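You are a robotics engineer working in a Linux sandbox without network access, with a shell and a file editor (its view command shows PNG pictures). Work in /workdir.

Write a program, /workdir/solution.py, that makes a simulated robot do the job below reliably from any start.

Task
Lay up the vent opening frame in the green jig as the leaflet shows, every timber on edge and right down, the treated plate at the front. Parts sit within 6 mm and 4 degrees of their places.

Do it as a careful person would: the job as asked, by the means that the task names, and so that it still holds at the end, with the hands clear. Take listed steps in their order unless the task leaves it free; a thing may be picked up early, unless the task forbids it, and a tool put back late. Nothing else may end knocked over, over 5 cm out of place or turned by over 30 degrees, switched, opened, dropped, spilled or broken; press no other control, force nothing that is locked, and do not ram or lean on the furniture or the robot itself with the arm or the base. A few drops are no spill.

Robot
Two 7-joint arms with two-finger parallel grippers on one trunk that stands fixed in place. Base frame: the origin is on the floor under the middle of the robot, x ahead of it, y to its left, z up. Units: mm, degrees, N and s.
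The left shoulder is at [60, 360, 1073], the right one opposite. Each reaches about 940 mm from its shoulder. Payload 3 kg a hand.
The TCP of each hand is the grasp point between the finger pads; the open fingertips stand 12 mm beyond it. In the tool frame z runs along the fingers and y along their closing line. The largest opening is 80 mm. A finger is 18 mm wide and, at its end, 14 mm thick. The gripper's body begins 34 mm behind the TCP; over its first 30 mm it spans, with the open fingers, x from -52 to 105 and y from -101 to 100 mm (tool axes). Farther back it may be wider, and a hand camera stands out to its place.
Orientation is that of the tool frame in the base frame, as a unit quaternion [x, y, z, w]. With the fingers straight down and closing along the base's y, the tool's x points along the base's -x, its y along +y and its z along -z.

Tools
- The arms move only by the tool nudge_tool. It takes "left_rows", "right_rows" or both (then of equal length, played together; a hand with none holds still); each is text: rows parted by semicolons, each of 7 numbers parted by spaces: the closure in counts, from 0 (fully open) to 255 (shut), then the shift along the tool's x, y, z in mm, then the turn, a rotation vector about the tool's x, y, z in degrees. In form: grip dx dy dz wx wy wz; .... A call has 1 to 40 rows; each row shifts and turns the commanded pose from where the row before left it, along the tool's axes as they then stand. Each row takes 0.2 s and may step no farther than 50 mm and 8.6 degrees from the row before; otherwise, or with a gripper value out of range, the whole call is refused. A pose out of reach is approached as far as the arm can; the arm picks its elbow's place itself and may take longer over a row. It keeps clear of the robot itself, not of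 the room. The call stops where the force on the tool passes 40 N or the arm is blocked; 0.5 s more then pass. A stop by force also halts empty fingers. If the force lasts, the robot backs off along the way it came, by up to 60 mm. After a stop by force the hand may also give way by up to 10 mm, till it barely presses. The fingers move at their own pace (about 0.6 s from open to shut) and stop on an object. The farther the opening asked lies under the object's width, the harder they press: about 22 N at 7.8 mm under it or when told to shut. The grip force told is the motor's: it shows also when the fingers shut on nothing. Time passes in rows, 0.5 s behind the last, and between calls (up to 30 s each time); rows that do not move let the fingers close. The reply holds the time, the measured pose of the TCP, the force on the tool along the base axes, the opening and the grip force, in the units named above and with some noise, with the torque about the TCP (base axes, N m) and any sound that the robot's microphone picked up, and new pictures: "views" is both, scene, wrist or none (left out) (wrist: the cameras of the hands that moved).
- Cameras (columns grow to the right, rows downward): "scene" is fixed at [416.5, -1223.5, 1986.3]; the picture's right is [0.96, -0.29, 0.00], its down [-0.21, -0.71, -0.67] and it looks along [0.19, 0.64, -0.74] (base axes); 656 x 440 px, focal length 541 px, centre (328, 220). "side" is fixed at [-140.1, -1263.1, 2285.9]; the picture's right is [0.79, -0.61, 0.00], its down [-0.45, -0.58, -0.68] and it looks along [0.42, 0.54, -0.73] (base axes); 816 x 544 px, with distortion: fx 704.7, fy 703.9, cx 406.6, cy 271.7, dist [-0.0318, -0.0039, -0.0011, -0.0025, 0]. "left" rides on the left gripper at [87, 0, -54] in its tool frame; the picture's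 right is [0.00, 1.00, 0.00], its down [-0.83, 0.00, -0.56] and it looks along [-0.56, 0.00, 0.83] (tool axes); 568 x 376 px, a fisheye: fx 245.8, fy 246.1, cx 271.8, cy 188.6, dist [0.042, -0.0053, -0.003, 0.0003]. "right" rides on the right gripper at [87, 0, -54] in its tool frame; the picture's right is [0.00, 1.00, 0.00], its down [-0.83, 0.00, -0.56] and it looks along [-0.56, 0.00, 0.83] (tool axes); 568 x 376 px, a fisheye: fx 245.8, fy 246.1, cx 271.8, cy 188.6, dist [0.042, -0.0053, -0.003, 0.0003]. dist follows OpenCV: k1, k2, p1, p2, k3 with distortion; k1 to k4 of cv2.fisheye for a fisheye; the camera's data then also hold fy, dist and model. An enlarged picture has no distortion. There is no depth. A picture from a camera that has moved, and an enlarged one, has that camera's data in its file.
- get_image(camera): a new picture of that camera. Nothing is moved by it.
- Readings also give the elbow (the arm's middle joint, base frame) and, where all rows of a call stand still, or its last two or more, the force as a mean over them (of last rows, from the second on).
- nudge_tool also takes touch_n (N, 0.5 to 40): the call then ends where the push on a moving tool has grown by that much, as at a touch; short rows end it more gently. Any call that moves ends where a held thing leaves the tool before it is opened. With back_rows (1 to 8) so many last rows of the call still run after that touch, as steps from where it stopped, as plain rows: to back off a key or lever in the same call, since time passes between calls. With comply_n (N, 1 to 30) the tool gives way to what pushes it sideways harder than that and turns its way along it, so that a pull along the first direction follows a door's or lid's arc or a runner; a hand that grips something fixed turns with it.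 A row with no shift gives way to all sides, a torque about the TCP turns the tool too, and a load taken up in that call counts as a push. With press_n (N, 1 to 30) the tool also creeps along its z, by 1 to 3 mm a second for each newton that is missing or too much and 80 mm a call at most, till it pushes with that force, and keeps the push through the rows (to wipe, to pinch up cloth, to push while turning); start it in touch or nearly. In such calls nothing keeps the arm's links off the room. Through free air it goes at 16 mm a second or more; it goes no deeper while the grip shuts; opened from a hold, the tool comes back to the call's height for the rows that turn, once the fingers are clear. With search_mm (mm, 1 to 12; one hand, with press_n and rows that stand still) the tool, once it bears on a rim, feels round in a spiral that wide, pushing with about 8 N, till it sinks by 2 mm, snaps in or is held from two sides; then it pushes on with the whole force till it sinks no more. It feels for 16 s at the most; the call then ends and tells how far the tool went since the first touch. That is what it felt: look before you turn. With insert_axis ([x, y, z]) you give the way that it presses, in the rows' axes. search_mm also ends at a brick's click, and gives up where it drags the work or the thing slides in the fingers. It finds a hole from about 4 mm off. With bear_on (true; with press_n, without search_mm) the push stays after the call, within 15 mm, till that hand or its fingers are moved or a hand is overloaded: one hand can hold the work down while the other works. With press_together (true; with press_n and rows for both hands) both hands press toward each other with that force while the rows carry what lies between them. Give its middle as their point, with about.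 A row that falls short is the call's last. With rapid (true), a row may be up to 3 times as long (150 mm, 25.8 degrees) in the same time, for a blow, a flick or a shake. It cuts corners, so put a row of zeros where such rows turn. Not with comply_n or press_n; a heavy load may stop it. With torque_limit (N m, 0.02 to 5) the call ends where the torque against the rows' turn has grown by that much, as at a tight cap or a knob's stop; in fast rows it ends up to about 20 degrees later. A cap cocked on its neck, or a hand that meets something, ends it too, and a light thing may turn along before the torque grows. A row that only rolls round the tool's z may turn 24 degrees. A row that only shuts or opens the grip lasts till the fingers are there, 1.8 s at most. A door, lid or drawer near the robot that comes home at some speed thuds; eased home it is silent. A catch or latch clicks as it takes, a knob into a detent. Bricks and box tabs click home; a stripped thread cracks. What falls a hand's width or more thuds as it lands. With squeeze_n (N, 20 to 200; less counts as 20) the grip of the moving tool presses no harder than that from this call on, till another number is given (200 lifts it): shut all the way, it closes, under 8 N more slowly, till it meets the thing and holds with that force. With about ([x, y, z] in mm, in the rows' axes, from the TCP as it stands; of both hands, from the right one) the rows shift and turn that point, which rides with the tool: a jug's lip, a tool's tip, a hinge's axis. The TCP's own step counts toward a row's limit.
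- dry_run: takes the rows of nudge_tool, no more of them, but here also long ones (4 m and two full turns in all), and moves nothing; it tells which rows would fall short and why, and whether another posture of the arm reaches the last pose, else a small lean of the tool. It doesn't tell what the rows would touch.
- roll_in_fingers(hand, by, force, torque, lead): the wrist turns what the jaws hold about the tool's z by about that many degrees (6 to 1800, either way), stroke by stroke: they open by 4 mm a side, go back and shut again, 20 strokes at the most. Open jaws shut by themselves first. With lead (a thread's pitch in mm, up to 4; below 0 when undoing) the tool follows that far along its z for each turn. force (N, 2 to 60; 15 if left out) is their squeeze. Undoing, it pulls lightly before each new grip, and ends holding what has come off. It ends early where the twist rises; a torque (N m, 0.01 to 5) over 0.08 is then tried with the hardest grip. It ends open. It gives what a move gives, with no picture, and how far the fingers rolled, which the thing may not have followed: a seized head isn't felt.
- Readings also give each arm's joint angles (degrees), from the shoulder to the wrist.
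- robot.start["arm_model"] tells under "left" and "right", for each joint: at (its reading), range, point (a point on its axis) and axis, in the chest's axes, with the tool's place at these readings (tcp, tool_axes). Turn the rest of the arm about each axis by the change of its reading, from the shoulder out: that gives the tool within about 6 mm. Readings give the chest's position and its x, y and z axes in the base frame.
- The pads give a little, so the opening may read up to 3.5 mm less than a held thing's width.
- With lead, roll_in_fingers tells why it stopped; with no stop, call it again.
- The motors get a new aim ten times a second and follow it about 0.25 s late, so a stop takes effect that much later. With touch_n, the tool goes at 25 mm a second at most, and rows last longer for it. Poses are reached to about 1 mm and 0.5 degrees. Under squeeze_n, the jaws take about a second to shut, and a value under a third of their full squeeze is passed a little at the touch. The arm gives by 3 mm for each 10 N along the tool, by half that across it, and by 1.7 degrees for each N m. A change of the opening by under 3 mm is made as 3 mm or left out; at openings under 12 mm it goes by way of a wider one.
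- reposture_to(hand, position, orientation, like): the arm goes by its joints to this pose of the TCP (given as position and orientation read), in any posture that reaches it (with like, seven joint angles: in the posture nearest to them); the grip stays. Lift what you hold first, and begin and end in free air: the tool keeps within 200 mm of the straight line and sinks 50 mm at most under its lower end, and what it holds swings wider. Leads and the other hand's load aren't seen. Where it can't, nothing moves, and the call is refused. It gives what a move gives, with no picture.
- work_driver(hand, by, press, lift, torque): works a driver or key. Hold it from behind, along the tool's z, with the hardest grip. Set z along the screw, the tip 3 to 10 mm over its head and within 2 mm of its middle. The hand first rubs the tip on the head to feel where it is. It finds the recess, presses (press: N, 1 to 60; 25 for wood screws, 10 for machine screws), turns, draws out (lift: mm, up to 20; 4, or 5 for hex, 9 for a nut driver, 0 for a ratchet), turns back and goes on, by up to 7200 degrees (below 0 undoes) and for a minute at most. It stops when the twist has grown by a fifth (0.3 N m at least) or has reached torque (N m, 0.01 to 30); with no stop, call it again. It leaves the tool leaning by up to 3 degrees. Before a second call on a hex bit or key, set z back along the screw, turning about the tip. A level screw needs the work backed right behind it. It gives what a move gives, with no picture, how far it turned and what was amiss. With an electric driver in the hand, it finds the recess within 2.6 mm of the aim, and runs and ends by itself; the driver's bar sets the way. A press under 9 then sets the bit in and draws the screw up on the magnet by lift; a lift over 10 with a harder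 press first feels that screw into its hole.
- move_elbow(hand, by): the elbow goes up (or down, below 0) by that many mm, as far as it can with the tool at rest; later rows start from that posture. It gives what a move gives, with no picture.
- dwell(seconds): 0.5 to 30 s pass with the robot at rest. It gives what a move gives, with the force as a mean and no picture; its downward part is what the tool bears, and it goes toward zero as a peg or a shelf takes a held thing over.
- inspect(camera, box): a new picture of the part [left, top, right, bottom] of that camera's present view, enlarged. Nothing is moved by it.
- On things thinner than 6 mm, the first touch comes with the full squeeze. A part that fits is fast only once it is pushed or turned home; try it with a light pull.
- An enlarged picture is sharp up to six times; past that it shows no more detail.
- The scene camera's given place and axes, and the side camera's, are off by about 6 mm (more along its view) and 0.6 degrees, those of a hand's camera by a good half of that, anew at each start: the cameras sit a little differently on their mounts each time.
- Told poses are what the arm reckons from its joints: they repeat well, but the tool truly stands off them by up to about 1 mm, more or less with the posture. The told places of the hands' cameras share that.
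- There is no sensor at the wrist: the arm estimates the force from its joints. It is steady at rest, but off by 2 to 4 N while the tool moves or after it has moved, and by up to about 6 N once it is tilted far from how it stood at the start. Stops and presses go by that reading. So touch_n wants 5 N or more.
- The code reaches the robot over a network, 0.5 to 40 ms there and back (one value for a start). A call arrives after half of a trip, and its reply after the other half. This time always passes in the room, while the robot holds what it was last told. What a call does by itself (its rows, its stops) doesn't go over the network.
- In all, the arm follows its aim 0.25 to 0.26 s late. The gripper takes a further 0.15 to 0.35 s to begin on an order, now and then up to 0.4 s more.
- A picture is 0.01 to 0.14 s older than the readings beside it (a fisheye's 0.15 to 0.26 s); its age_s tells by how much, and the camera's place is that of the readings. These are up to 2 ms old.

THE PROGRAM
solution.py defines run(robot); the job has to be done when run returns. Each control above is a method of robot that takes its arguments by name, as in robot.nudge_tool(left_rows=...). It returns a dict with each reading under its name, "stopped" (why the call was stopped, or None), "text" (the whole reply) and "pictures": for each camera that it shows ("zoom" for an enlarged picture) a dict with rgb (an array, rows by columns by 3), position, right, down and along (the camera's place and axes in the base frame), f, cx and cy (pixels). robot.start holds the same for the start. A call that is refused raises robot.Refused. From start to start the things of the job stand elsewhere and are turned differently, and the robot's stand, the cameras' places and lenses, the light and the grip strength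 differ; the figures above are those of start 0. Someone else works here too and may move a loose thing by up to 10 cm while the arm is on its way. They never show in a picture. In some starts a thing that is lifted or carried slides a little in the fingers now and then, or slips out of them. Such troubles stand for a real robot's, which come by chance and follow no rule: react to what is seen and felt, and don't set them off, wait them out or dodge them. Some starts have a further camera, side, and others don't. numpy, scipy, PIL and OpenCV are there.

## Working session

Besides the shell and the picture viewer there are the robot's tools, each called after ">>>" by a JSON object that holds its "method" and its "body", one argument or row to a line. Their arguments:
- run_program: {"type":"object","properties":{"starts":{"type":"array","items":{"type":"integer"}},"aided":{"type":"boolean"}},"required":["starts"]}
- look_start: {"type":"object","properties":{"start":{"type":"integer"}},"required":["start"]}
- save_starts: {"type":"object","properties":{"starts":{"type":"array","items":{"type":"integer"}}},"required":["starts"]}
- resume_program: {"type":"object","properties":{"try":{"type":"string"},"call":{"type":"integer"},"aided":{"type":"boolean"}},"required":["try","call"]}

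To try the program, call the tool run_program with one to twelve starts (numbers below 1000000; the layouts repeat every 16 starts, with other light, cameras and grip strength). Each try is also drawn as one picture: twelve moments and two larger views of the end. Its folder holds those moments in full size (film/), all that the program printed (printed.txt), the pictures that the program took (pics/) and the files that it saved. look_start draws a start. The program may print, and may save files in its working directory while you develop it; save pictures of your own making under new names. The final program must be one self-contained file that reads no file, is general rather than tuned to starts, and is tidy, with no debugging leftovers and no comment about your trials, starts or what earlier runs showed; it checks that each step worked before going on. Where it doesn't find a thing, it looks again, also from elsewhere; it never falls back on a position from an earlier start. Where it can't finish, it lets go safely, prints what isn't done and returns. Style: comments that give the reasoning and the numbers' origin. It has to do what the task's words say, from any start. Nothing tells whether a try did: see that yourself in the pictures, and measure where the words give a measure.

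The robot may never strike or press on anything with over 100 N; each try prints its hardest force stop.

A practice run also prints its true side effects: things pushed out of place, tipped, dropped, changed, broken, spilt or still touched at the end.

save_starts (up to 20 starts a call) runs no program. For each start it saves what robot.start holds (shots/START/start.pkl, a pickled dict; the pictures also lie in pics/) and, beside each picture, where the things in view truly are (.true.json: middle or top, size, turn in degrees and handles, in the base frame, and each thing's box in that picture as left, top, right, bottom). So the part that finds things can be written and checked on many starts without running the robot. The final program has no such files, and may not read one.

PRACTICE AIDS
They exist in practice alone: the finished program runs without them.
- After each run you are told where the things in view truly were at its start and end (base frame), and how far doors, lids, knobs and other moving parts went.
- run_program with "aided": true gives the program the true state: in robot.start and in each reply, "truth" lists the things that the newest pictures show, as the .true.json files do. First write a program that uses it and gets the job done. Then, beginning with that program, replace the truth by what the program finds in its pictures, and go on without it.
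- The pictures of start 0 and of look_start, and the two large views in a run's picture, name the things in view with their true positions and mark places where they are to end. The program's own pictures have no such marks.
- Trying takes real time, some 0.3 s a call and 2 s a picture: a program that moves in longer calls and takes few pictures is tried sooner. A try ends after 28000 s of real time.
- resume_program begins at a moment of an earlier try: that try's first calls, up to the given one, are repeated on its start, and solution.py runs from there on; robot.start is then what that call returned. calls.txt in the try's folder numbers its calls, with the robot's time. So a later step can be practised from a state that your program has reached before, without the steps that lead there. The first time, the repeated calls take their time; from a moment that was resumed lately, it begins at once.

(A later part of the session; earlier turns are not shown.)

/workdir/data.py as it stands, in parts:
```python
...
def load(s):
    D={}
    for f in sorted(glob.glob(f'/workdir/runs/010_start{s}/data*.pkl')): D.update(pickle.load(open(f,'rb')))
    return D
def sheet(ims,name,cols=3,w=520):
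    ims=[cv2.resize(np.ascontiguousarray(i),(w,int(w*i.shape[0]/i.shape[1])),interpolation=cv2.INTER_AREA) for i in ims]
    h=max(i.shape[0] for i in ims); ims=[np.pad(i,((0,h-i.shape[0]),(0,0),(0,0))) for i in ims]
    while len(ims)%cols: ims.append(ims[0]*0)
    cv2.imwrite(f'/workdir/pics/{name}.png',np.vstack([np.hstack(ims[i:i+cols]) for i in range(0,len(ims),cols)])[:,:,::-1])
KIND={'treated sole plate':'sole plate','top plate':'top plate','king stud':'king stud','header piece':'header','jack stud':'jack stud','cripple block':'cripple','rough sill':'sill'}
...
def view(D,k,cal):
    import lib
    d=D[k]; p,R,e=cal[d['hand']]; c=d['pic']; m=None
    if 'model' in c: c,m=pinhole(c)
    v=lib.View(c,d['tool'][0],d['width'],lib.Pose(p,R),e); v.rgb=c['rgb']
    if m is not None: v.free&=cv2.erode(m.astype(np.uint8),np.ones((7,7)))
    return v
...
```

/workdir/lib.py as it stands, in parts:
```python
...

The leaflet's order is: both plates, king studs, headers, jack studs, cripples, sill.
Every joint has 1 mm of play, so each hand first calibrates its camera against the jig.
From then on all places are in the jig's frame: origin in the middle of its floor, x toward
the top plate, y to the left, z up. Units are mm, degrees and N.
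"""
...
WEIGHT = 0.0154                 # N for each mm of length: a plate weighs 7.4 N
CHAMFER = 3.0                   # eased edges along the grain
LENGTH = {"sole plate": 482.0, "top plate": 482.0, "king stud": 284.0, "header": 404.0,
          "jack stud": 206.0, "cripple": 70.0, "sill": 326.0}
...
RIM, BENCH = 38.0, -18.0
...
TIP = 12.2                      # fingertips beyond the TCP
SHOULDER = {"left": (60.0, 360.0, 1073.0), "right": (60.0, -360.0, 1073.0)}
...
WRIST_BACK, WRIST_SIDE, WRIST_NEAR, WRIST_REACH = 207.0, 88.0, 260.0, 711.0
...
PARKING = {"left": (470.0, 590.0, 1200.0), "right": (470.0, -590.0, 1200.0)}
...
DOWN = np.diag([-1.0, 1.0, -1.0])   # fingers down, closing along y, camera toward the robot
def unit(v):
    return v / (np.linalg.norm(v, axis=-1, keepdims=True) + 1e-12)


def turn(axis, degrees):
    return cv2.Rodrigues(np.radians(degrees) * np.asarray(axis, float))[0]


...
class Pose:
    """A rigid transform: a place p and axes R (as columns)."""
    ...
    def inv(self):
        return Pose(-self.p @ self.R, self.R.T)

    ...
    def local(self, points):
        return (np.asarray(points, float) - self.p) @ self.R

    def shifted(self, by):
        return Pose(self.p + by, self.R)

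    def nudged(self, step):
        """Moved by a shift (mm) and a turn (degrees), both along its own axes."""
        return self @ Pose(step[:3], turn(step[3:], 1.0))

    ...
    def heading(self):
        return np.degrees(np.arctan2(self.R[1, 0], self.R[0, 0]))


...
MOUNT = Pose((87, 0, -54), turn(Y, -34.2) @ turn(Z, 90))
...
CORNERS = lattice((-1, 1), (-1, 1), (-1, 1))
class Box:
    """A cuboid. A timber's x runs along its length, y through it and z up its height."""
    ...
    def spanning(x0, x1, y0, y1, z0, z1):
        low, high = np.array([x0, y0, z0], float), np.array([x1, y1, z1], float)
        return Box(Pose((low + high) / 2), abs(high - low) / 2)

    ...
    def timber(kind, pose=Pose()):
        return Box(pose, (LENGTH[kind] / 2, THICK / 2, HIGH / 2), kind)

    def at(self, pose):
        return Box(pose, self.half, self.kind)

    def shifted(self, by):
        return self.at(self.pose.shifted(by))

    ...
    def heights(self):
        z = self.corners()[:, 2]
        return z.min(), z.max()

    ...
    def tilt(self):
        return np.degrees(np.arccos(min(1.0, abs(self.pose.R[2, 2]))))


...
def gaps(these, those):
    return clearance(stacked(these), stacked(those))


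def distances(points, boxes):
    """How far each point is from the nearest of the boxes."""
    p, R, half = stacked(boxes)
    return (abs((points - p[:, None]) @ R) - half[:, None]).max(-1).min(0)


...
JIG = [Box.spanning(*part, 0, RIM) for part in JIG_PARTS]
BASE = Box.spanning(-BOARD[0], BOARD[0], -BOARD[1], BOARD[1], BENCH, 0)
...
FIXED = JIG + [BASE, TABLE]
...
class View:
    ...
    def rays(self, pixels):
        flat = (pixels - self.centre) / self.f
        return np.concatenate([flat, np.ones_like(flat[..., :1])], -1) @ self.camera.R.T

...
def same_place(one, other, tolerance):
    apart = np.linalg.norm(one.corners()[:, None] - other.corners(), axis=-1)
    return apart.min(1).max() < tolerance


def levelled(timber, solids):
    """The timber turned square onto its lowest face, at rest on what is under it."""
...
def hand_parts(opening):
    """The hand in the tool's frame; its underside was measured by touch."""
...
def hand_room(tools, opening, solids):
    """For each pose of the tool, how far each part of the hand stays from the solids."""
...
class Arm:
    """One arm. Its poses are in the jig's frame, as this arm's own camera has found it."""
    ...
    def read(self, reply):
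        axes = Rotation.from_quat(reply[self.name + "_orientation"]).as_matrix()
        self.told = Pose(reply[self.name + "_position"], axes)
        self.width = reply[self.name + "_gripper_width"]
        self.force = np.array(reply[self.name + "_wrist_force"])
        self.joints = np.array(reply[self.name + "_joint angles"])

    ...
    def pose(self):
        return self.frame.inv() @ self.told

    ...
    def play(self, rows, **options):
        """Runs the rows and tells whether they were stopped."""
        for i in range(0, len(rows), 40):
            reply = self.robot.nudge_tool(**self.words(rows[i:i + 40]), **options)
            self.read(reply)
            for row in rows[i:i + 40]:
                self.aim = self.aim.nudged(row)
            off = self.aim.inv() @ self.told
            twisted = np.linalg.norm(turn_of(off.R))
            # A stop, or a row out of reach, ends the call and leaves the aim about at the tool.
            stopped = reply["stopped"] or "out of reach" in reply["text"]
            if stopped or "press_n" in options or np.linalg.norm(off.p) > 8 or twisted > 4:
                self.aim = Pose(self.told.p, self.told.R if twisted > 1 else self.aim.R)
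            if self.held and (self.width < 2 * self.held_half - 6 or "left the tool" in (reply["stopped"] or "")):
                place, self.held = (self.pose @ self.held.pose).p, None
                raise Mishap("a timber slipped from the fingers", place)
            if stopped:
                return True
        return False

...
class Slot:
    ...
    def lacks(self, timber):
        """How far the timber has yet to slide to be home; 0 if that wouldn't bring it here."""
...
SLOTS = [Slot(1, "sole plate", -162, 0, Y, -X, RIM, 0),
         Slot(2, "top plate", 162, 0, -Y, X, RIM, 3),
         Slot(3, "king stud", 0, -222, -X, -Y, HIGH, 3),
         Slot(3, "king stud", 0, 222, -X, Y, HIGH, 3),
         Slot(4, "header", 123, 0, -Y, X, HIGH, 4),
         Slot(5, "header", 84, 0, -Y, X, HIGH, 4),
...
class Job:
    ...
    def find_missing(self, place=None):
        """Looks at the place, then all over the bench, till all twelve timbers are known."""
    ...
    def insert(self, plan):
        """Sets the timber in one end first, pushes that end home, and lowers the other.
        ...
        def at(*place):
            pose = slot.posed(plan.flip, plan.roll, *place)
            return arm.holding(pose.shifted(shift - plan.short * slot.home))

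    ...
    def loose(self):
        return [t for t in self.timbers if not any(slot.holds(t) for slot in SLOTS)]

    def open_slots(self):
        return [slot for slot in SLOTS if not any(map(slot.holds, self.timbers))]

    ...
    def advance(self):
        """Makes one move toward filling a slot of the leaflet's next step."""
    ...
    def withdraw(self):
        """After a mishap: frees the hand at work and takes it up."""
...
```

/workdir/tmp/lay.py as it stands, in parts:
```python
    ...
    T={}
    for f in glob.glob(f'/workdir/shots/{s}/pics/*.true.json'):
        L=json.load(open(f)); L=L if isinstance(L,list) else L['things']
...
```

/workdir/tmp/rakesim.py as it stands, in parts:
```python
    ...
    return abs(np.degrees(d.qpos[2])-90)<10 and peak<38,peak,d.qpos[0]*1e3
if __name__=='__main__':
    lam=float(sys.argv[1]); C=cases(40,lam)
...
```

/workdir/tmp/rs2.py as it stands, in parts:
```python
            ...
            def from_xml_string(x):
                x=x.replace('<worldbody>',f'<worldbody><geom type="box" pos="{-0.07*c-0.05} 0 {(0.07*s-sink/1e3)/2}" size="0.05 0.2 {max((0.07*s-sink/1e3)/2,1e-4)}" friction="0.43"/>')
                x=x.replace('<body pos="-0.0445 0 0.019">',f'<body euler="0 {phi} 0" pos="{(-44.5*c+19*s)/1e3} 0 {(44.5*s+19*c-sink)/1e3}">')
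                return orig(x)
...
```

View /workdir/start0/pics/000_side.png

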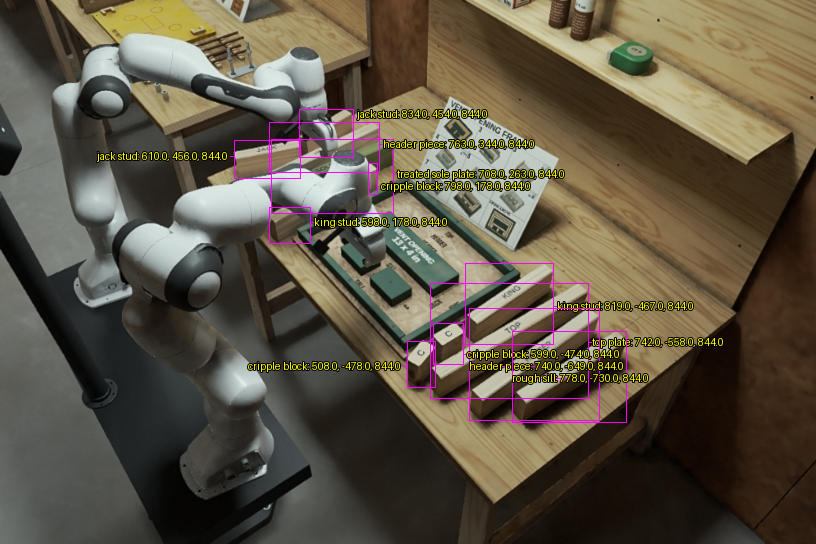

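```bash
cd /workdir && cat > tmp/mock.py <<'E'
# development mock: MuJoCo bench with floating hands; perception replaced by noisy truth
import sys; sys.path.insert(0,'/workdir')
import mujoco,json,glob,pickle,time,cv2,numpy as np,lib
from lib import *
from data import KIND
from scipy.spatial.transform import Rotation as Rot
np.set_printoptions(suppress=True,linewidth=200,precision=0)
J0=np.array([711,-150,818.])
LF={0:(231,265,279,-159),1:(227,291,373,-105),2:(231,222,354,-163),3:(250,294,329,-119),8:(313,178,262,-240),15:(379,215,344,-201),4:(208,316,327,-87),5:(405,186,286,-217),6:(293,321,262,-98),7:(370,184,314,-233),9:(333,300,239,-109),10:(282,163,286,-257),11:(374,225,304,-189),12:(252,240,316,-175),13:(390,251,312,-162),14:(253,377,234,-43)}
def layout(s):
    T={}
    for f in glob.glob(f'/workdir/shots/{s}/pics/*.true.json'):
        for x in json.load(open(f))['things']:
            if x['name'] in KIND: T[str(x['centre'])]=x
    tim=[Box.timber(KIND[x['name']],Pose([x['centre'][0]-711,x['centre'][1]+150,26.5],turn(Z,x['yaw']))) for _,x in sorted(T.items())]
    bl,br=np.array(LF[s],float).reshape(2,2); d=bl-br
    return tim,Box(Pose((*(bl+br)/2,BENCH),turn(Z,np.degrees(np.arctan2(-d[0],d[1]))))@Pose(R=turn(Y,30))@Pose((30,0,148)),(38,220,158))
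def quat(R): return np.roll(Rot.from_matrix(R).as_quat(),1)
def mat(q): return Rot.from_quat(np.roll(q,-1)).as_matrix()
def f(v): return ' '.join(f'{x:.6f}' for x in np.ravel(v))
def geom(b,extra=''): return f'<geom type="box" size="{f(b.half/1e3)}" pos="{f(b.pose.p/1e3)}" quat="{f(quat(b.pose.R))}" {extra}/>'
def verts(kind):
    h=Box.timber(kind).half; g=2 if kind=='cripple' else 0
    return [c*(h-CHAMFER*np.eye(3)[a])/1e3 for c in CORNERS for a in range(3) if a!=g]
class Refused(Exception): pass
class World:
    Refused=Refused
    def __init__(s,timbers,leaflet,rng):
        s.rng=rng; s.kinds=[t.kind for t in timbers]; s.leaflet=leaflet
        mu=rng.uniform(.38,.5); hands=''
        for h in('left','right'):
            P=hand_parts(0.0); body=''.join(geom(Box(b.pose,b.half-1),'contype="2" conaffinity="1" mass="0" friction="0.6"') for b in P[4:])
            fing=''
            for k,sd in enumerate((-1,1)):
                fing+=f'''<body gravcomp="1"><joint name="{h}f{k}" type="slide" axis="0 {sd} 0" damping="350" range="0 0.04" armature="0.5"/>{geom(Box(P[k].pose,(9,7,11+TIP)),f'name="{h}p{k}" contype="2" conaffinity="1" priority="1" friction="1.0" mass="0.05"')}{geom(Box(P[2+k].pose.shifted((0,0,-1.5)),(9,6,22)),'contype="2" conaffinity="1" mass="0.02" friction="0.5"')}</body>'''
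            hands+=f'''<body name="{h}" gravcomp="1"><inertial pos="0 0 0" mass="3" diaginertia="0.03 0.03 0.03"/>'''+''.join(f'<joint name="{h}{i}" type="slide" axis="{f(np.eye(3)[i])}" stiffness="{k}" damping="{1.6*np.sqrt(3*k)}"/>' for i,k in enumerate((4500,4500,2800)))+f'<joint name="{h}3" type="ball" stiffness="45" damping="2"/>{body}{fing}</body>'
        xml=f'''<mujoco><option timestep="0.002" cone="elliptic" impratio="8" integrator="implicitfast"/><compiler angle="radian"/>
<default><geom solref="0.006 1" solimp="0.95 0.99 0.001" friction="{mu}"/></default>
<asset>{''.join(f'<mesh name="{k}" vertex="{f(verts(k))}"/>' for k in LENGTH)}</asset><worldbody>
{geom(Box.spanning(-286,560,-720,800,-60,BENCH))}{geom(BASE)}{''.join(map(geom,JIG))}{geom(Box(leaflet.pose@Pose((-20,0,0)),(10,210,148)),'name="leaflet"')}<geom type="plane" size="5 5 1" pos="0 0 -0.818"/>
{''.join(f'<body name="t{i}"><freejoint/><geom type="mesh" mesh="{t.kind}" mass="{LENGTH[t.kind]*WEIGHT/9.81}"/></body>' for i,t in enumerate(timbers))}{hands}</worldbody>
<equality>{''.join(f'<joint joint1="{h}f0" joint2="{h}f1" solref="0.005 1"/>' for h in('left','right'))}</equality>
<actuator>{''.join(f'<position joint="{h}f{k}" kp="6000" forcerange="-30 30"/>' for h in('left','right') for k in(0,1))}</actuator></mujoco>'''
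        s.m=m=mujoco.MjModel.from_xml_string(xml); s.d=d=mujoco.MjData(m); s.n=len(timbers)
        for i,t in enumerate(timbers): s.put(i,t.pose)
        s.q={h:m.joint(h+'0').qposadr[0] for h in('left','right')}; s.v={h:m.joint(h+'0').dofadr[0] for h in('left','right')}
        s.cmd={}; s.clock=0; s.calls=0; s.hold=None; s.slip_at=None; s.slips=0; s.slip_chance=0; s.peak=0; s.leaf=0; s.lg=m.geom('leaflet').id; s.events=[]; s.limp=0
        for k,h in enumerate(('left','right')):
            s.jump(h,Pose(PARKING[h]-J0,DOWN)); d.qpos[s.q[h]+7:s.q[h]+9]=0.04; d.ctrl[2*k:2*k+2]=0.04
        mujoco.mj_step(m,d,100); s.start=s.reply(None)
    def put(s,i,p): s.d.qpos[7*i:7*i+7]=[*p.p/1e3,*quat(p.R)]; s.d.qvel[6*i:6*i+6]=0
    def truth(s): return [Box.timber(k,Pose(s.d.qpos[7*i:7*i+3]*1e3,mat(s.d.qpos[7*i+3:7*i+7]))) for i,k in enumerate(s.kinds)]
    def tool(s,h): q=s.d.qpos[s.q[h]:]; return Pose(q[:3]*1e3,mat(q[3:7]))
    def width(s,h): return s.d.qpos[s.q[h]+7:s.q[h]+9].sum()*1e3
    def aim(s,h,p): s.cmd[h]=p; s.m.qpos_spring[s.q[h]:s.q[h]+7]=[*p.p/1e3,*quat(p.R)]
    def jump(s,h,p): s.aim(h,p); q=s.q[h]; s.d.qpos[q:q+7]=s.m.qpos_spring[q:q+7]; s.d.qvel[s.v[h]:s.v[h]+6]=0
    def force(s,h):
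        q,v=s.q[h],s.v[h]; return np.array([4500,4500,2800])*(s.d.qpos[q:q+3]-s.m.qpos_spring[q:q+3])+s.m.dof_damping[v:v+3]*s.d.qvel[v:v+3]
    def reply(s,stop,text=''):
        r=dict(stopped=stop,text=text,clock=s.clock)
        for h in s.q:
            t=s.tool(h); r.update({h+'_position':t.p+J0,h+'_orientation':Rot.from_matrix(t.R).as_quat(),h+'_gripper_width':s.width(h),h+'_wrist_force':s.force(h),h+'_joint angles':np.zeros(7)})
        return r
    def reposture_to(s,hand,position,orientation,like): s.jump(hand,Pose(np.array(position)-J0,DOWN)); return s.reply(None)
    def reach(s,h,p):
        x,y,z=(p.p+J0-WRIST_BACK*p.R[:,2]-SHOULDER[h])@p.R
        return np.hypot(z,np.hypot(x,y)-WRIST_SIDE)<720
    def tick(s,h):
        mujoco.mj_step(s.m,s.d,10); s.clock+=0.02
        if s.d.ncon and (s.d.contact.geom==s.lg).any(): s.leaf+=1
        if s.limp and s.clock>s.limp: s.limp=0; s.pads(h,1.0)
        if s.hold is not None:
            i,seat,z0=s.hold; z=s.d.qpos[7*i+2]*1e3
            if s.slip_at is None and z>z0+15:
                s.slip_at=s.clock+s.rng.uniform(*s.window) if s.rng.random()<s.slip_chance else np.inf
            if s.slip_at is not None and s.clock>s.slip_at:
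                s.slip_at=np.inf; s.slips+=1; s.limp=s.clock+0.5; s.pads(h,1e-4); s.on_slip()
            if np.linalg.norm(s.tool(h).local(s.d.qpos[7*i:7*i+3]*1e3)-seat)>30: s.hold=None; return True
    window=(0.2,9)
    def on_slip(s): pass
    def pads(s,h,mu):
        for k in(0,1): s.m.geom(f'{h}p{k}').friction[0]=mu
    def calm(s,h,a,b):
        if s.hold is not None or abs(s.d.qvel[:6*s.n]).max()>0.02: return False
        return hand_room([a,b],80.0,s.truth()+FIXED+[s.leaflet]).min()>28
    def nudge_tool(s,left_rows=None,right_rows=None,touch_n=None,press_n=None):
        h='left' if left_rows else 'right'; k=0 if left_rows else 2; s.calls+=1
        rows=np.array([r.split() for r in (left_rows or right_rows).split(';')],float)
        if len(rows)>40 or np.linalg.norm(rows[:,1:4],axis=1).max()>50 or np.linalg.norm(rows[:,4:],axis=1).max()>8.6: raise Refused(str(abs(rows).max(0)))
        f0=s.force(h); stop=None; text=''
        for row in [*rows,None]:
            a=s.cmd[h]; step=np.zeros(6) if row is None else row[1:]; b=a.nudged(step)
            if row is not None:
                want=0.04*(1-row[0]/255)
                if want>0.001: s.hold=None
                s.d.ctrl[k:k+2]=want if want>0.001 else -0.002
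                if not s.reach(h,b) and step.any(): text='out of reach'; b=a; step=step*0
            if not press_n and s.calm(h,a,b):
                s.jump(h,b); s.clock+=0.2; s.d.qpos[s.q[h]+7:s.q[h]+9]=max(s.d.ctrl[k],0)
                if text: break
                continue
            n=25 if row is None else max(10,int(np.linalg.norm(step[:3])/0.5) if touch_n else 0)
            way=unit(b.p-a.p)
            for j in range(n):
                p=s.cmd[h].nudged(step/n) if press_n else a.nudged(step*(j+1)/n)
                if press_n: p=p.shifted(p.R[:,2]*np.clip(2*(press_n+s.force(h)@p.R[:,2]),-20,16)*0.02)
                s.aim(h,p)
                if s.tick(h): stop='the held thing left the tool'; break
                F=s.force(h); s.peak=max(s.peak,np.linalg.norm(F))
                if np.linalg.norm(F)>40: stop='force'; s.events.append('force stop'); break
                if touch_n and row is not None and -(F-f0)@way>touch_n: stop='touch'; break
            if stop or text: break
        if stop:
            t=s.tool(h); s.aim(h,Pose(t.p,s.cmd[h].R))
            for j in range(25): s.tick(h)
        if s.hold is None and s.d.ctrl[k]<0 and s.width(h)>30 and not s.limp:
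            t=s.tool(h); T=s.truth(); i=int(np.argmin([distances(t.p[None],[b])[0] for b in T])); s.hold=(i,t.local(T[i].pose.p),T[i].pose.p[2]); s.slip_at=None
        return s.reply(stop,text)
    def rest(s):
        for _ in range(100):
            if abs(s.d.qvel[:6*s.n]).max()<0.02: break
            mujoco.mj_step(s.m,s.d,20)
FLIPS=[np.eye(3),turn(X,180),turn(Y,180),turn(Z,180)]
class Eye:
    def __init__(s,arm): s.camera=arm.pose@MOUNT
    def shows(s,p,b=()): return np.ones(len(p),bool)
def attach(W):
    rng=W.rng
    def seen(t,level=None):
        p=t.pose.shifted(rng.normal(size=3)*(0.4,0.4,0.3))
        t=t.at(Pose(p.p,turn(rng.normal(size=3),0.1)@p.R))
        if abs(t.pose.R[2]).max()>np.cos(np.radians(1.2)):
            z=t.pose.p[2]; t=levelled(t,FIXED)[0]; t.pose.p[2]=z
        return t
    def near(timber):
        c=[t for t in W.truth() if t.kind==timber.kind and same_place(t,timber,14)]
        if not c: return None
        t=c[0]; return t.at(max((t.pose@Pose(R=F) for F in FLIPS),key=lambda p:np.trace(p.R.T@timber.pose.R)))
    def refine(timber,*a,**k):
        t=near(timber); return (seen(t),0.8) if t else (timber,0.0)
    def search(kinds,views,region,known,fallen,hunches=()):
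        W.rest(); return [seen(t) for t in W.truth() if t.pose.p[2]>-50 and not any(k.kind==t.kind and same_place(k,t,14) for k in known)]
    def in_fingers(held,view,pushed):
        if W.hold is None: return held,0
        t=W.truth()[W.hold[0]]; tool=view.camera@MOUNT.inv()
        return held.at(max((tool.inv()@t.pose@Pose(R=F) for F in FLIPS),key=lambda p:np.trace(p.R.T@held.pose.R))),0.5
    def picture(arm,*a):
        arm.play([np.zeros(6)]*2); return Eye(arm)
    lib.refine,lib.search,lib.in_fingers,Arm.picture=refine,search,in_fingers,picture
    job=Job(W)
    for a in job.arms: a.frame=Pose(J0); job.parked.add(a)
    job.timbers=[seen(t) for t in W.truth()]; job.leaflet=W.leaflet
    return job
COL={'sole plate':(90,170,110),'top plate':(150,200,230),'king stud':(120,160,240),'header':(200,170,120),'jack stud':(200,130,200),'cripple':(80,220,240),'sill':(180,180,255)}
def picture(T,leaflet=None,mid=(0,0),span=800,size=400,extra=(),label=''):
    eye=np.array([mid[0]-420,mid[1]-150,1000.]); f=unit(np.array([*mid,20])-eye); r=unit(np.cross(f,Z)); R=np.array([r,np.cross(f,r),f]).T
    u,v=np.meshgrid(np.arange(size)-size/2,np.arange(int(size*.8))-size*.4); rays=np.stack([u,v,0*u+size*1100/span],-1)@R.T
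    im=np.zeros(u.shape+(3,)); depth=np.full(u.shape,np.inf)
    things=[(Box.spanning(-286,560,-720,800,-60,BENCH),(110,120,130)),(BASE,(140,150,160))]+[(b,(70,100,30)) for b in JIG]+[(t,COL[t.kind]) for t in T]+[(b,(60,60,255)) for b in extra]+([(leaflet,(255,255,255))] if leaflet else [])
    for b,c in things:
        o=b.pose.local(eye); d=rays@b.pose.R+1e-9; a1,a2=(-b.half-o)/d,(b.half-o)/d; lo=np.minimum(a1,a2); t=lo.max(-1); ok=(t<np.maximum(a1,a2).min(-1))&(t<depth)&(t>0)
        ax=lo.argmax(-1); P=abs(o+d*t[...,None]); edge=((b.half-P)<1.6).sum(-1)>1
        im[ok]=(np.array(c)*((0.55+0.45*abs(b.pose.R[2])[ax])*np.where(edge,.45,1))[...,None])[ok]; depth[ok]=t[ok]
    im=im.astype(np.uint8); cv2.putText(im,label,(4,16),0,0.5,(255,255,255),1); return im
def tiles(ims,name='a',cols=4):
    ims=list(ims)
    while len(ims)%cols: ims.append(ims[0]*0)
    cv2.imwrite(f'/workdir/pics/{name}.png',np.vstack([np.hstack(ims[i:i+cols]) for i in range(0,len(ims),cols)]))
def correct(W):
    T=W.truth()
    return [any(t.kind==sl.kind and np.linalg.norm(t.pose.p-sl.box.pose.p)<6 and abs(np.diag(sl.box.pose.R.T@t.pose.R)).min()>np.cos(np.radians(4)) for t in T) for sl in SLOTS]
def pack(T): return [(t.kind,t.pose.p,t.pose.R) for t in T]
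def unpack(L): return [Box.timber(k,Pose(p,R)) for k,p,R in L]
E
cat > tmp/m_base.py <<'E'
# whole job in the mock without slips; keeps the state before every move
from mock import *
out={}
for s in map(int,sys.argv[1:]):
    t0=time.time(); T,L=layout(s); W=World(T,L,np.random.default_rng(s)); job=attach(W)
    m=np.array([t.pose.p[:2] for t in job.timbers]); job.area=m.min(0)+(20,0),m.max(0); S=[]
    for i in range(30):
        if not job.open_slots(): break
        S.append(pack(W.truth()))
        try: job.advance()
        except Mishap as e: print('  mishap',e,e.place); job.withdraw(); job.find_missing(e.place)
        except Stuck as e: print('  stuck',e); break
    print(s,sum(correct(W)),len(S),f'{W.clock:.0f}s sim {time.time()-t0:.0f}s real peak {W.peak:.0f}',W.events,W.leaf,flush=True)
    pickle.dump(S,open(f'/workdir/tmp/states{s}.pkl','wb'))
E
cd tmp && OMP_NUM_THREADS=1 timeout 500 python m_base.py 0
```

```text
0 12 17 643s sim 51s real peak 11 [] 0
```

```bash
cd /workdir/tmp; export OMP_NUM_THREADS=1; (python m_base.py 1 2 3 4 5 6 7 > o1 2>&1 & python m_base.py 8 9 10 11 12 13 14 15 > o2 2>&1; wait); cat o1 o2
```

```text
1 12 17 626s sim 55s real peak 10 [] 0
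2 12 18 662s sim 62s real peak 10 [] 0
3 12 17 638s sim 44s real peak 10 [] 0
4 12 17 634s sim 44s real peak 15 [] 0
5 12 17 632s sim 43s real peak 12 [] 0
6 12 18 662s sim 47s real peak 10 [] 0
7 12 17 633s sim 47s real peak 12 [] 0
8 12 17 646s sim 55s real peak 10 [] 0
9 12 17 633s sim 53s real peak 13 [] 0
  mishap a timber doesn't sit as it should [123.   0.  44.]
10 5 30 779s sim 54s real peak 13 [] 0
11 12 17 639s sim 44s real peak 10 [] 0
12 12 17 645s sim 44s real peak 10 [] 0
13 12 18 675s sim 49s real peak 13 [] 0
14 12 17 639s sim 46s real peak 13 [] 0
15 12 17 639s sim 45s real peak 13 [] 0
```

```bash
cd /workdir/tmp && python - <<'E'
from mock import *
S=pickle.load(open('states10.pkl','rb'))
np.set_printoptions(precision=1)
for i in (5,6,7,8,9,10,11):
    print(i,[(t.kind[:3],t.pose.p,round(t.pose.heading(),1),round(t.tilt(),1)) for t in unpack(S[i]) if t.kind in('header',) or i==6 and abs(t.pose.p[1])<250])
E
```

```text
5 [('hea', array([-20. , 485. ,  26.5]), np.float64(-1.0), np.float64(0.0)), ('hea', array([96.5, -0. , 44.7]), np.float64(90.0), np.float64(0.1))]
6 [('kin', array([ -1.8, 222.4,  44.6]), np.float64(-0.0), np.float64(0.1)), ('hea', array([-20. , 485. ,  26.5]), np.float64(-1.0), np.float64(0.0)), ('hea', array([118. ,  -0. ,  44.6]), np.float64(90.0), np.float64(0.0)), ('sol', array([-162.8,   -0.2,   44.7]), np.float64(-90.0), np.float64(0.1)), ('top', array([159.3,  -0.6,  44.6]), np.float64(90.0), np.float64(0.0)), ('kin', array([  -1.8, -222.7,   44.6]), np.float64(-0.0), np.float64(0.1))]
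7 [('hea', array([-184.8,  352.8,   26.6]), np.float64(-0.1), np.float64(0.1)), ('hea', array([118.1,  -0. ,  44.6]), np.float64(90.0), np.float64(0.1))]
8 [('hea', array([-185.5,  352.8,   26.6]), np.float64(-0.0), np.float64(0.1)), ('hea', array([118.1,  -0. ,  44.6]), np.float64(90.0), np.float64(0.1))]
9 [('hea', array([-184.8,  352.8,   26.7]), np.float64(0.1), np.float64(0.1)), ('hea', array([118.1,  -0. ,  44.6]), np.float64(90.0), np.float64(0.1))]
10 [('hea', array([-185. ,  352.8,   26.7]), np.float64(-0.1), np.float64(0.1)), ('hea', array([118.1,  -0. ,  44.6]), np.float64(90.0), np.float64(0.1))]
11 [('hea', array([-185.2,  352.8,   26.7]), np.float64(-0.1), np.float64(0.1)), ('hea', array([118.1,  -0. ,  44.6]), np.float64(90.0), np.float64(0.1))]
```

```bash
cd /workdir && for f in runs/0{19,20,25}_*/log.txt; do awk -v f=$f '/ took /{t=$2} /left the tool/{printf "%s dt=%s %s %s | ", f, $2-t, $6,$7} /slipped/{print $0}' $f; done | cut -c1-170
```

```text
runs/019_start8/log.txt dt=8 row 22 |  337   587 MISHAP a timber slipped from the fingers [-162.  363.   74.]
runs/020_start2/log.txt dt=2 row 7 |  147   246 MISHAP a timber slipped from the fingers [  69. -425.  131.]
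runs/020_start28/log.txt dt=6 row 10 |  347   620 MISHAP a timber slipped from the fingers [ 59. 499.  74.]
runs/020_start28/log.txt dt=5 row 6 |  488   926 MISHAP a timber slipped from the fingers [110. 296. 158.]
runs/020_start4/log.txt dt=1 row 5 |  347   624 MISHAP a timber slipped from the fingers [150. 558.  75.]
runs/025_start34/log.txt dt=9 row 19 |  347   610 MISHAP a timber slipped from the fingers [-60. 309. 166.]
runs/025_start34/log.txt dt=3 row 9 |  542   984 MISHAP a timber slipped from the fingers [  25. -594.  158.]
runs/025_start39/log.txt dt=2 row 8 |   99   153 MISHAP a timber slipped from the fingers [-13. 407. 140.]
runs/025_start39/log.txt dt=2 row 8 |  254   424 MISHAP a timber slipped from the fingers [  57. -489.  140.]
```

```bash
cd /workdir/tmp && cat > m_gen.py <<'E'
# forced slips: saves the states that they lead to
from mock import *
part=int(sys.argv[1]); out=[]; rng=np.random.default_rng(100+part); t0=time.time()
while time.time()-t0<float(sys.argv[2]):
    s=int(rng.choice([k for k in range(16) if k!=10])); S=pickle.load(open(f'states{s}.pkl','rb')); i=int(rng.integers(len(S)))
    T0,L=layout(s); W=World(unpack(S[i]),L,rng); job=attach(W); m=np.array([t.pose.p[:2] for t in T0]); job.area=m.min(0)+(20,0),m.max(0)
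    if any(sl.lacks(t) for sl in job.open_slots() for t in job.loose()): continue
    W.slip_chance=1; W.window=(0.2,11); who=[]
    W.on_slip=lambda: who.append((W.hold[0],W.truth()[W.hold[0]].pose.p))
    try: job.advance(); continue
    except Mishap as e: job.withdraw(); W.rest()
    except Stuck as e: continue
    if who: out.append(dict(s=s,i=i,T=pack(W.truth()),who=who[0][0],at=who[0][1],leaf=W.leaf,before=S[i]))
pickle.dump(out,open(f'slips{part}.pkl','wb')); print(len(out))
E
export OMP_NUM_THREADS=1; (python m_gen.py 0 550 & python m_gen.py 1 550; wait)
```

```text
232
186
```

```bash
cd /workdir/tmp && cat > m_cls.py <<'E'
from mock import *
import collections
S=pickle.load(open('slips0.pkl','rb'))+pickle.load(open('slips1.pkl','rb'))
def cls(t):
    R=t.pose.R; pitch=np.degrees(np.arcsin(abs(R[2,0]))); roll=np.degrees(np.arctan2(abs(R[2,1]),abs(R[2,2]))); lo=t.heights()[0]
    if lo<-100: return 'FLOOR'
    where='jig' if gaps([t],[Box.spanning(-214,214,-274,274,0,400)]).min()<0 else 'bench'
    if t.kind=='cripple': return f"cripple {'up' if t.tilt()<2 else 'tilted' if t.tilt()<30 else 'down'} {where}"
    return f"{'edge' if roll<8 else 'steep' if roll<35 else 'lean' if roll<80 else 'flat'} {'level' if pitch<1.5 else 'pitched'} {where} {'low' if lo<20 else 'high'}"
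if __name__=='__main__':
    C=collections.Counter(); O=collections.Counter(); K=collections.Counter()
    for k,x in enumerate(S):
        T=unpack(x['T']); B=unpack(x['before']); C[cls(T[x['who']])]+=1
        for j,(a,b) in enumerate(zip(T,B)):
            if j!=x['who'] and a.tilt()>3: O[cls(a)]+=1
        if x['leaf']: K['leaf']+=1
    for k,v in sorted(C.items()): print(v,k)
    print(O,K)
    pick=[k for k,x in enumerate(S) if unpack(x['T'])[x['who']].tilt()>35 and unpack(x['T'])[x['who']].kind!='cripple']
    print(len(pick),collections.Counter(unpack(S[k]['T'])[S[k]['who']].kind for k in pick))
    tiles([picture(unpack(S[k]['T']),layout(S[k]['s'])[1],unpack(S[k]['T'])[S[k]['who']].pose.p[:2]*(0,1),label=str(k),size=300) for k in pick[:25]],cols=5)
E
python m_cls.py
```

```text
3 cripple down bench
6 cripple down jig
19 cripple tilted jig
25 cripple up bench
40 cripple up jig
6 edge level bench high
128 edge level bench low
30 edge level jig high
8 edge level jig low
1 edge pitched bench low
33 edge pitched jig high
67 edge pitched jig low
6 flat level bench low
7 flat level jig high
3 flat level jig low
2 flat pitched bench low
3 flat pitched jig high
13 flat pitched jig low
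1 lean level bench low
8 lean level jig low
2 lean pitched jig low
1 steep level jig high
6 steep pitched jig high
Counter({'edge level jig low': 7, 'cripple down bench': 2, 'steep level jig low': 1, 'lean level jig low': 1}) Counter()
45 Counter({'top plate': 14, 'king stud': 11, 'header': 8, 'sole plate': 5, 'jack stud': 5, 'sill': 2})
```

View /workdir/pics/a.png

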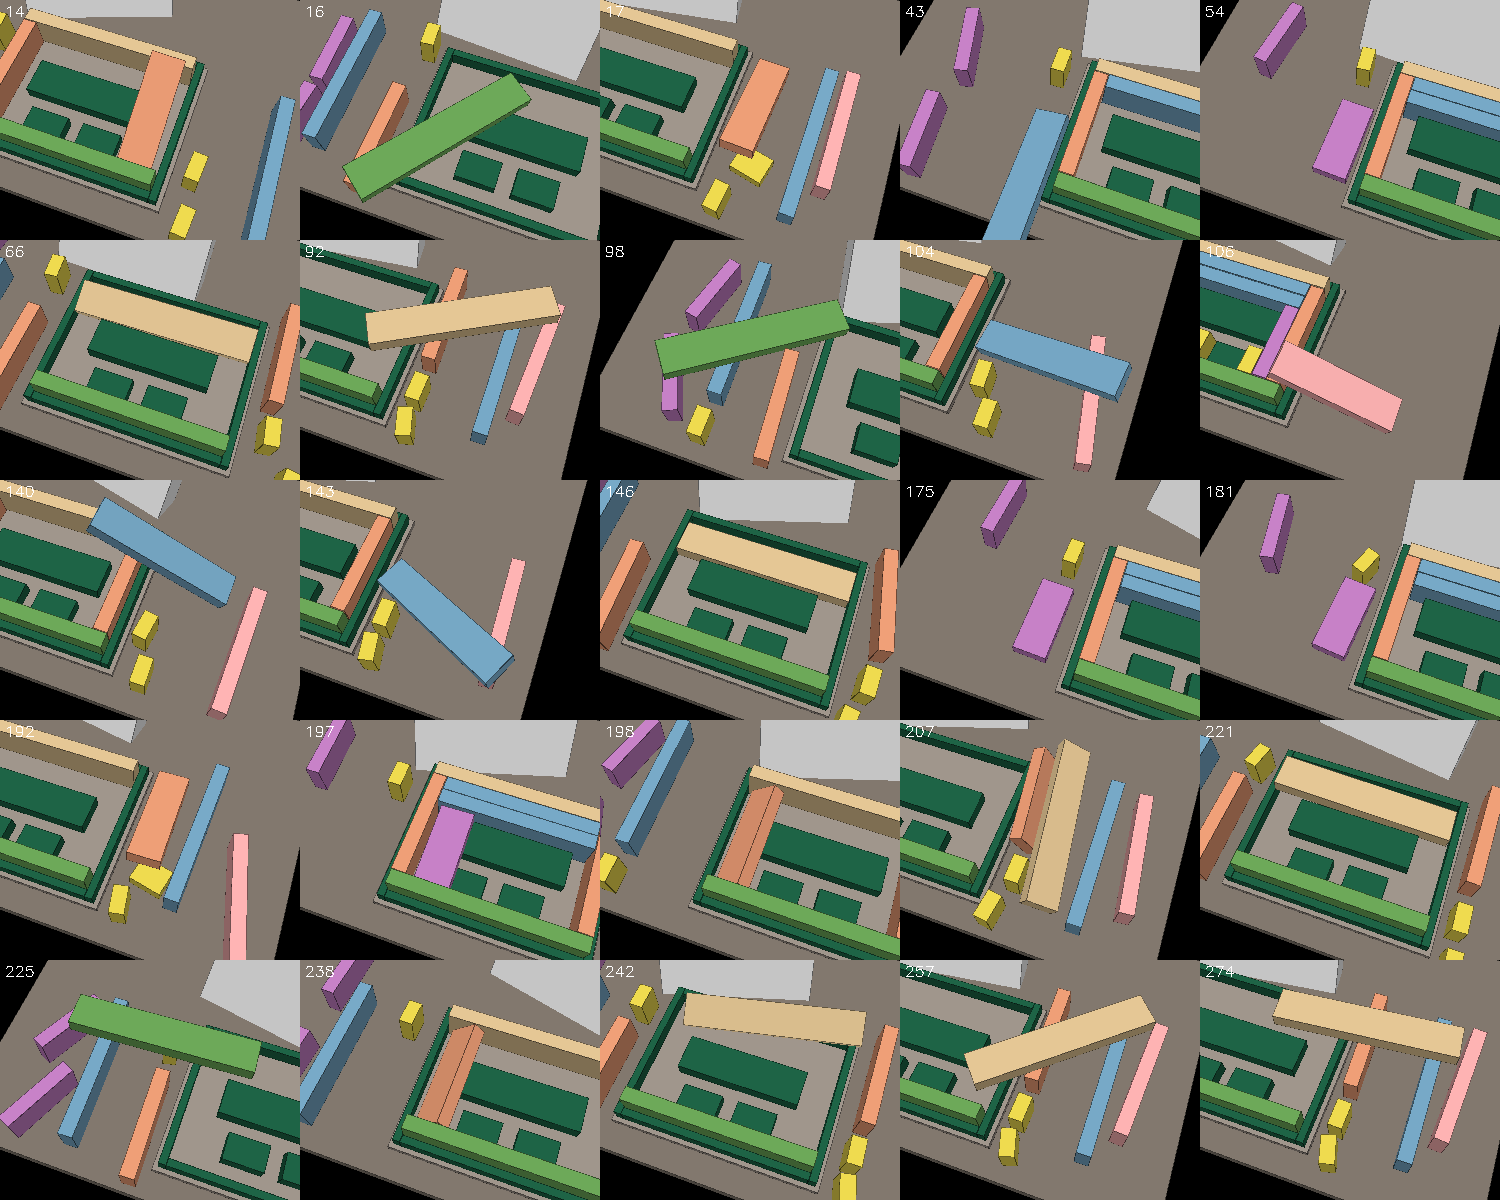

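```bash
cd /workdir/tmp && cat > leversim.py <<'E'
import mujoco,numpy as np,sys
def model(W,mb,mf,kz,ku,lam,rnd,wall,D):
    c=3;a,b=44.5,19
    sec=[(s*(a-c),t*b) for s in(-1,1) for t in(-1,1)]+[(s*a,t*(b-c)) for s in(-1,1) for t in(-1,1)]
    tv=' '.join(f'{x/1e3} {y/1e3} {z/1e3}' for x,z in sec for y in(-100,100))
    fs=[(s*(9-rnd),0) for s in(-1,1)]+[(s*9,rnd) for s in(-1,1)]+[(s*10.5,46) for s in(-1,1)]
    L=-np.radians(lam); rot=lambda x,z:((x-9)*np.cos(L)+z*np.sin(L),-(x-9)*np.sin(L)+z*np.cos(L))
    fv=' '.join(f'{rot(x,z)[0]/1e3} {y/1e3} {rot(x,z)[1]/1e3}' for x,z in fs for y in(-14,14))
    return mujoco.MjModel.from_xml_string(f'''<mujoco><option timestep="0.002" cone="elliptic" impratio="10" integrator="implicitfast"/><default><geom solref="0.005 1" solimp="0.95 0.99 0.001" friction="{mb}"/></default>
<asset><mesh name="t" vertex="{tv}"/><mesh name="f" vertex="{fv}"/></asset><worldbody><geom type="plane" size="1 1 1"/>
<geom type="box" size="0.01 0.2 {wall/2e3}" pos="0.01 0 {wall/2e3}"/><geom type="box" size="0.05 0.2 0.019" pos="{-D/1e3-0.05} 0 0.019"/>
<body><joint type="slide" axis="1 0 0"/><joint type="slide" axis="0 0 1"/><joint axis="0 1 0"/><geom type="mesh" mesh="t" mass="{W/9.81}"/></body>
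<body gravcomp="1"><joint name="u" type="slide" axis="1 0 0" damping="{2*np.sqrt(ku*3e3)}"/><joint name="z" type="slide" axis="0 0 1" damping="{2*np.sqrt(kz*3e3)}"/><geom type="mesh" mesh="f" mass="3" friction="{mf}"/></body></worldbody>
<actuator><position joint="u" kp="{ku*1e3}"/><position joint="z" kp="{kz*1e3}"/></actuator></mujoco>''')
rng=np.random.default_rng(0)
def rot(phi): c,s=np.cos(phi),np.sin(phi); return np.array([[c,s],[-s,c]])
def cases(n,lam,kind):
    out=[]
    while len(out)<n:
        D={'flat':rng.choice([118,300]),'backed':rng.uniform(65,90),'loose':rng.choice([118,100,300])}[kind]
        p=dict(W=rng.choice([3.2,4.4,6.2,7.4]),mb=rng.uniform(.35,.55),mf=rng.uniform(.8,1.2),kz=rng.uniform(2,3.5),ku=rng.uniform(2.5,7),lam=lam,rnd=rng.uniform(.3,2),wall=rng.choice([38,89]),D=D)
        m=model(**p); d=mujoco.MjData(m); d.qpos[3:]=0,.3; d.ctrl[:]=0,.3
        if kind=='flat': phi,piv=0,-rng.uniform(0,2)
        elif kind=='backed':
            phi=min((a for a in np.radians(np.arange(20,70.)) if (D-38*np.sin(a))*np.tan(a)>38)); piv=-38*np.sin(phi)
        else:
            phi=np.radians(rng.uniform(26,55)); piv=-D+38/np.tan(phi)
        d.qpos[:3]=*(((piv,1)+rot(phi)@(-44.5,19))/1e3),phi
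        mujoco.mj_step(m,d,500)
        if kind=='flat' or d.qpos[2]>0.3: out.append((m,p,d.qpos[:3].copy(),rng.uniform(-1.5,1.5,2)))
    return out
def trial(case,x,verbose=False):
    m,p,q,err=case; d=mujoco.MjData(m); d.qpos[:3]=q; pre,lift,hmin,end,drift=x
    phi0=q[2]; piv=q[:2]*1e3-rot(phi0)@(-44.5,19)+err; wall=err[0]
    floor=38 if piv[0]-89*np.cos(phi0)-25<-p['D'] else 0
    A=piv+rot(phi0)@(-89,0)
    h=max((floor+3-A[1])/np.cos(phi0),-12); h=h if h<-5 else max(h,hmin)
    def tip(phi,pre,k=0):
        P=np.array([min(piv[0]+drift*k,wall-38*np.sin(phi)+2*np.sin(2*phi)),piv[1]])
        L=np.radians(p['lam'])
        if h>0: return P+rot(phi)@(-89+pre,h+lift*min(3*k,1))
        return P+rot(phi)@(-88,1)+(-h-lift*k)*np.array([np.sin(L),-np.cos(L)])+(pre*.5,0)
    phis=np.linspace(phi0,np.radians(end),9)
    P=np.array([tip(phi0,0)-(7,0),tip(phi0,pre)]+[tip(a,pre*(1-.4*k),k) for a,k in zip(phis[1:],np.linspace(0,1,9)[1:])]); P=np.vstack([P,P[-1]+(0,30)])/1e3
    d.qpos[3:]=P[0]; peak=0
    for a,b in zip(P,P[1:]):
        n=max(int(np.linalg.norm(b-a)/0.015/0.02),3)
        for k in range(n):
            d.ctrl[:]=a+(b-a)*(k+1)/n; mujoco.mj_step(m,d,10); peak=max(peak,np.hypot(*d.actuator_force))
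        if verbose: print(np.degrees(d.qpos[2]).round(),d.actuator_force.round(),end=' | ')
    mujoco.mj_step(m,d,300)
    return abs(np.degrees(d.qpos[2])-90)<10 and peak<38,peak,h,np.degrees(phi0),np.degrees(d.qpos[2])
if __name__=='__main__':
    for lam in map(float,sys.argv[1:]):
        C={k:cases(24,lam,k) for k in('flat','backed','loose')}
        for x in ((3,3,10,85,0),(5,3,10,85,0),(3,3,10,85,15),(5,3,10,85,15),(5,0,10,85,15),(5,6,10,85,15),(5,3,20,85,15),(4,3,14,85,30),(7,3,14,85,30),(4,3,14,78,30)):
            R={k:[trial(c,x) for c in v] for k,v in C.items()}
            print(lam,x,{k:(round(float(np.mean([r[0] for r in v])),2),int(np.median([r[1] for r in v]))) for k,v in R.items()},flush=True)
E
export OMP_NUM_THREADS=1; (python leversim.py 6 > o1 & python leversim.py 16 > o2; wait); cat o1 o2
```

```text
6.0 (3, 3, 10, 85, 0) {'flat': (0.0, 18), 'backed': (1.0, 9), 'loose': (0.88, 4)}
6.0 (5, 3, 10, 85, 0) {'flat': (0.29, 30), 'backed': (0.96, 13), 'loose': (0.88, 4)}
6.0 (3, 3, 10, 85, 15) {'flat': (0.0, 18), 'backed': (1.0, 9), 'loose': (0.79, 5)}
6.0 (5, 3, 10, 85, 15) {'flat': (0.29, 30), 'backed': (0.96, 13), 'loose': (0.79, 5)}
6.0 (5, 0, 10, 85, 15) {'flat': (0.17, 27), 'backed': (0.96, 14), 'loose': (0.79, 5)}
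6.0 (5, 6, 10, 85, 15) {'flat': (0.33, 32), 'backed': (0.96, 13), 'loose': (0.79, 5)}
6.0 (5, 3, 20, 85, 15) {'flat': (0.58, 27), 'backed': (1.0, 13), 'loose': (0.83, 5)}
6.0 (4, 3, 14, 85, 30) {'flat': (0.29, 25), 'backed': (1.0, 10), 'loose': (0.67, 5)}
6.0 (7, 3, 14, 85, 30) {'flat': (0.38, 36), 'backed': (0.92, 18), 'loose': (0.58, 5)}
6.0 (4, 3, 14, 78, 30) {'flat': (0.0, 24), 'backed': (0.75, 10), 'loose': (0.79, 5)}
16.0 (3, 3, 10, 85, 0) {'flat': (0.04, 23), 'backed': (1.0, 14), 'loose': (0.88, 4)}
16.0 (5, 3, 10, 85, 0) {'flat': (0.33, 33), 'backed': (0.96, 18), 'loose': (0.83, 4)}
16.0 (3, 3, 10, 85, 15) {'flat': (0.04, 23), 'backed': (1.0, 14), 'loose': (0.79, 4)}
16.0 (5, 3, 10, 85, 15) {'flat': (0.33, 33), 'backed': (0.96, 18), 'loose': (0.79, 4)}
16.0 (5, 0, 10, 85, 15) {'flat': (0.21, 31), 'backed': (0.88, 20), 'loose': (0.79, 5)}
16.0 (5, 6, 10, 85, 15) {'flat': (0.38, 35), 'backed': (0.96, 18), 'loose': (0.79, 4)}
16.0 (5, 3, 20, 85, 15) {'flat': (0.67, 27), 'backed': (1.0, 19), 'loose': (0.83, 5)}
16.0 (4, 3, 14, 85, 30) {'flat': (0.33, 28), 'backed': (1.0, 16), 'loose': (0.5, 4)}
16.0 (7, 3, 14, 85, 30) {'flat': (0.33, 37), 'backed': (0.79, 24), 'loose': (0.46, 5)}
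16.0 (4, 3, 14, 78, 30) {'flat': (0.0, 26), 'backed': (0.79, 15), 'loose': (0.79, 4)}
```

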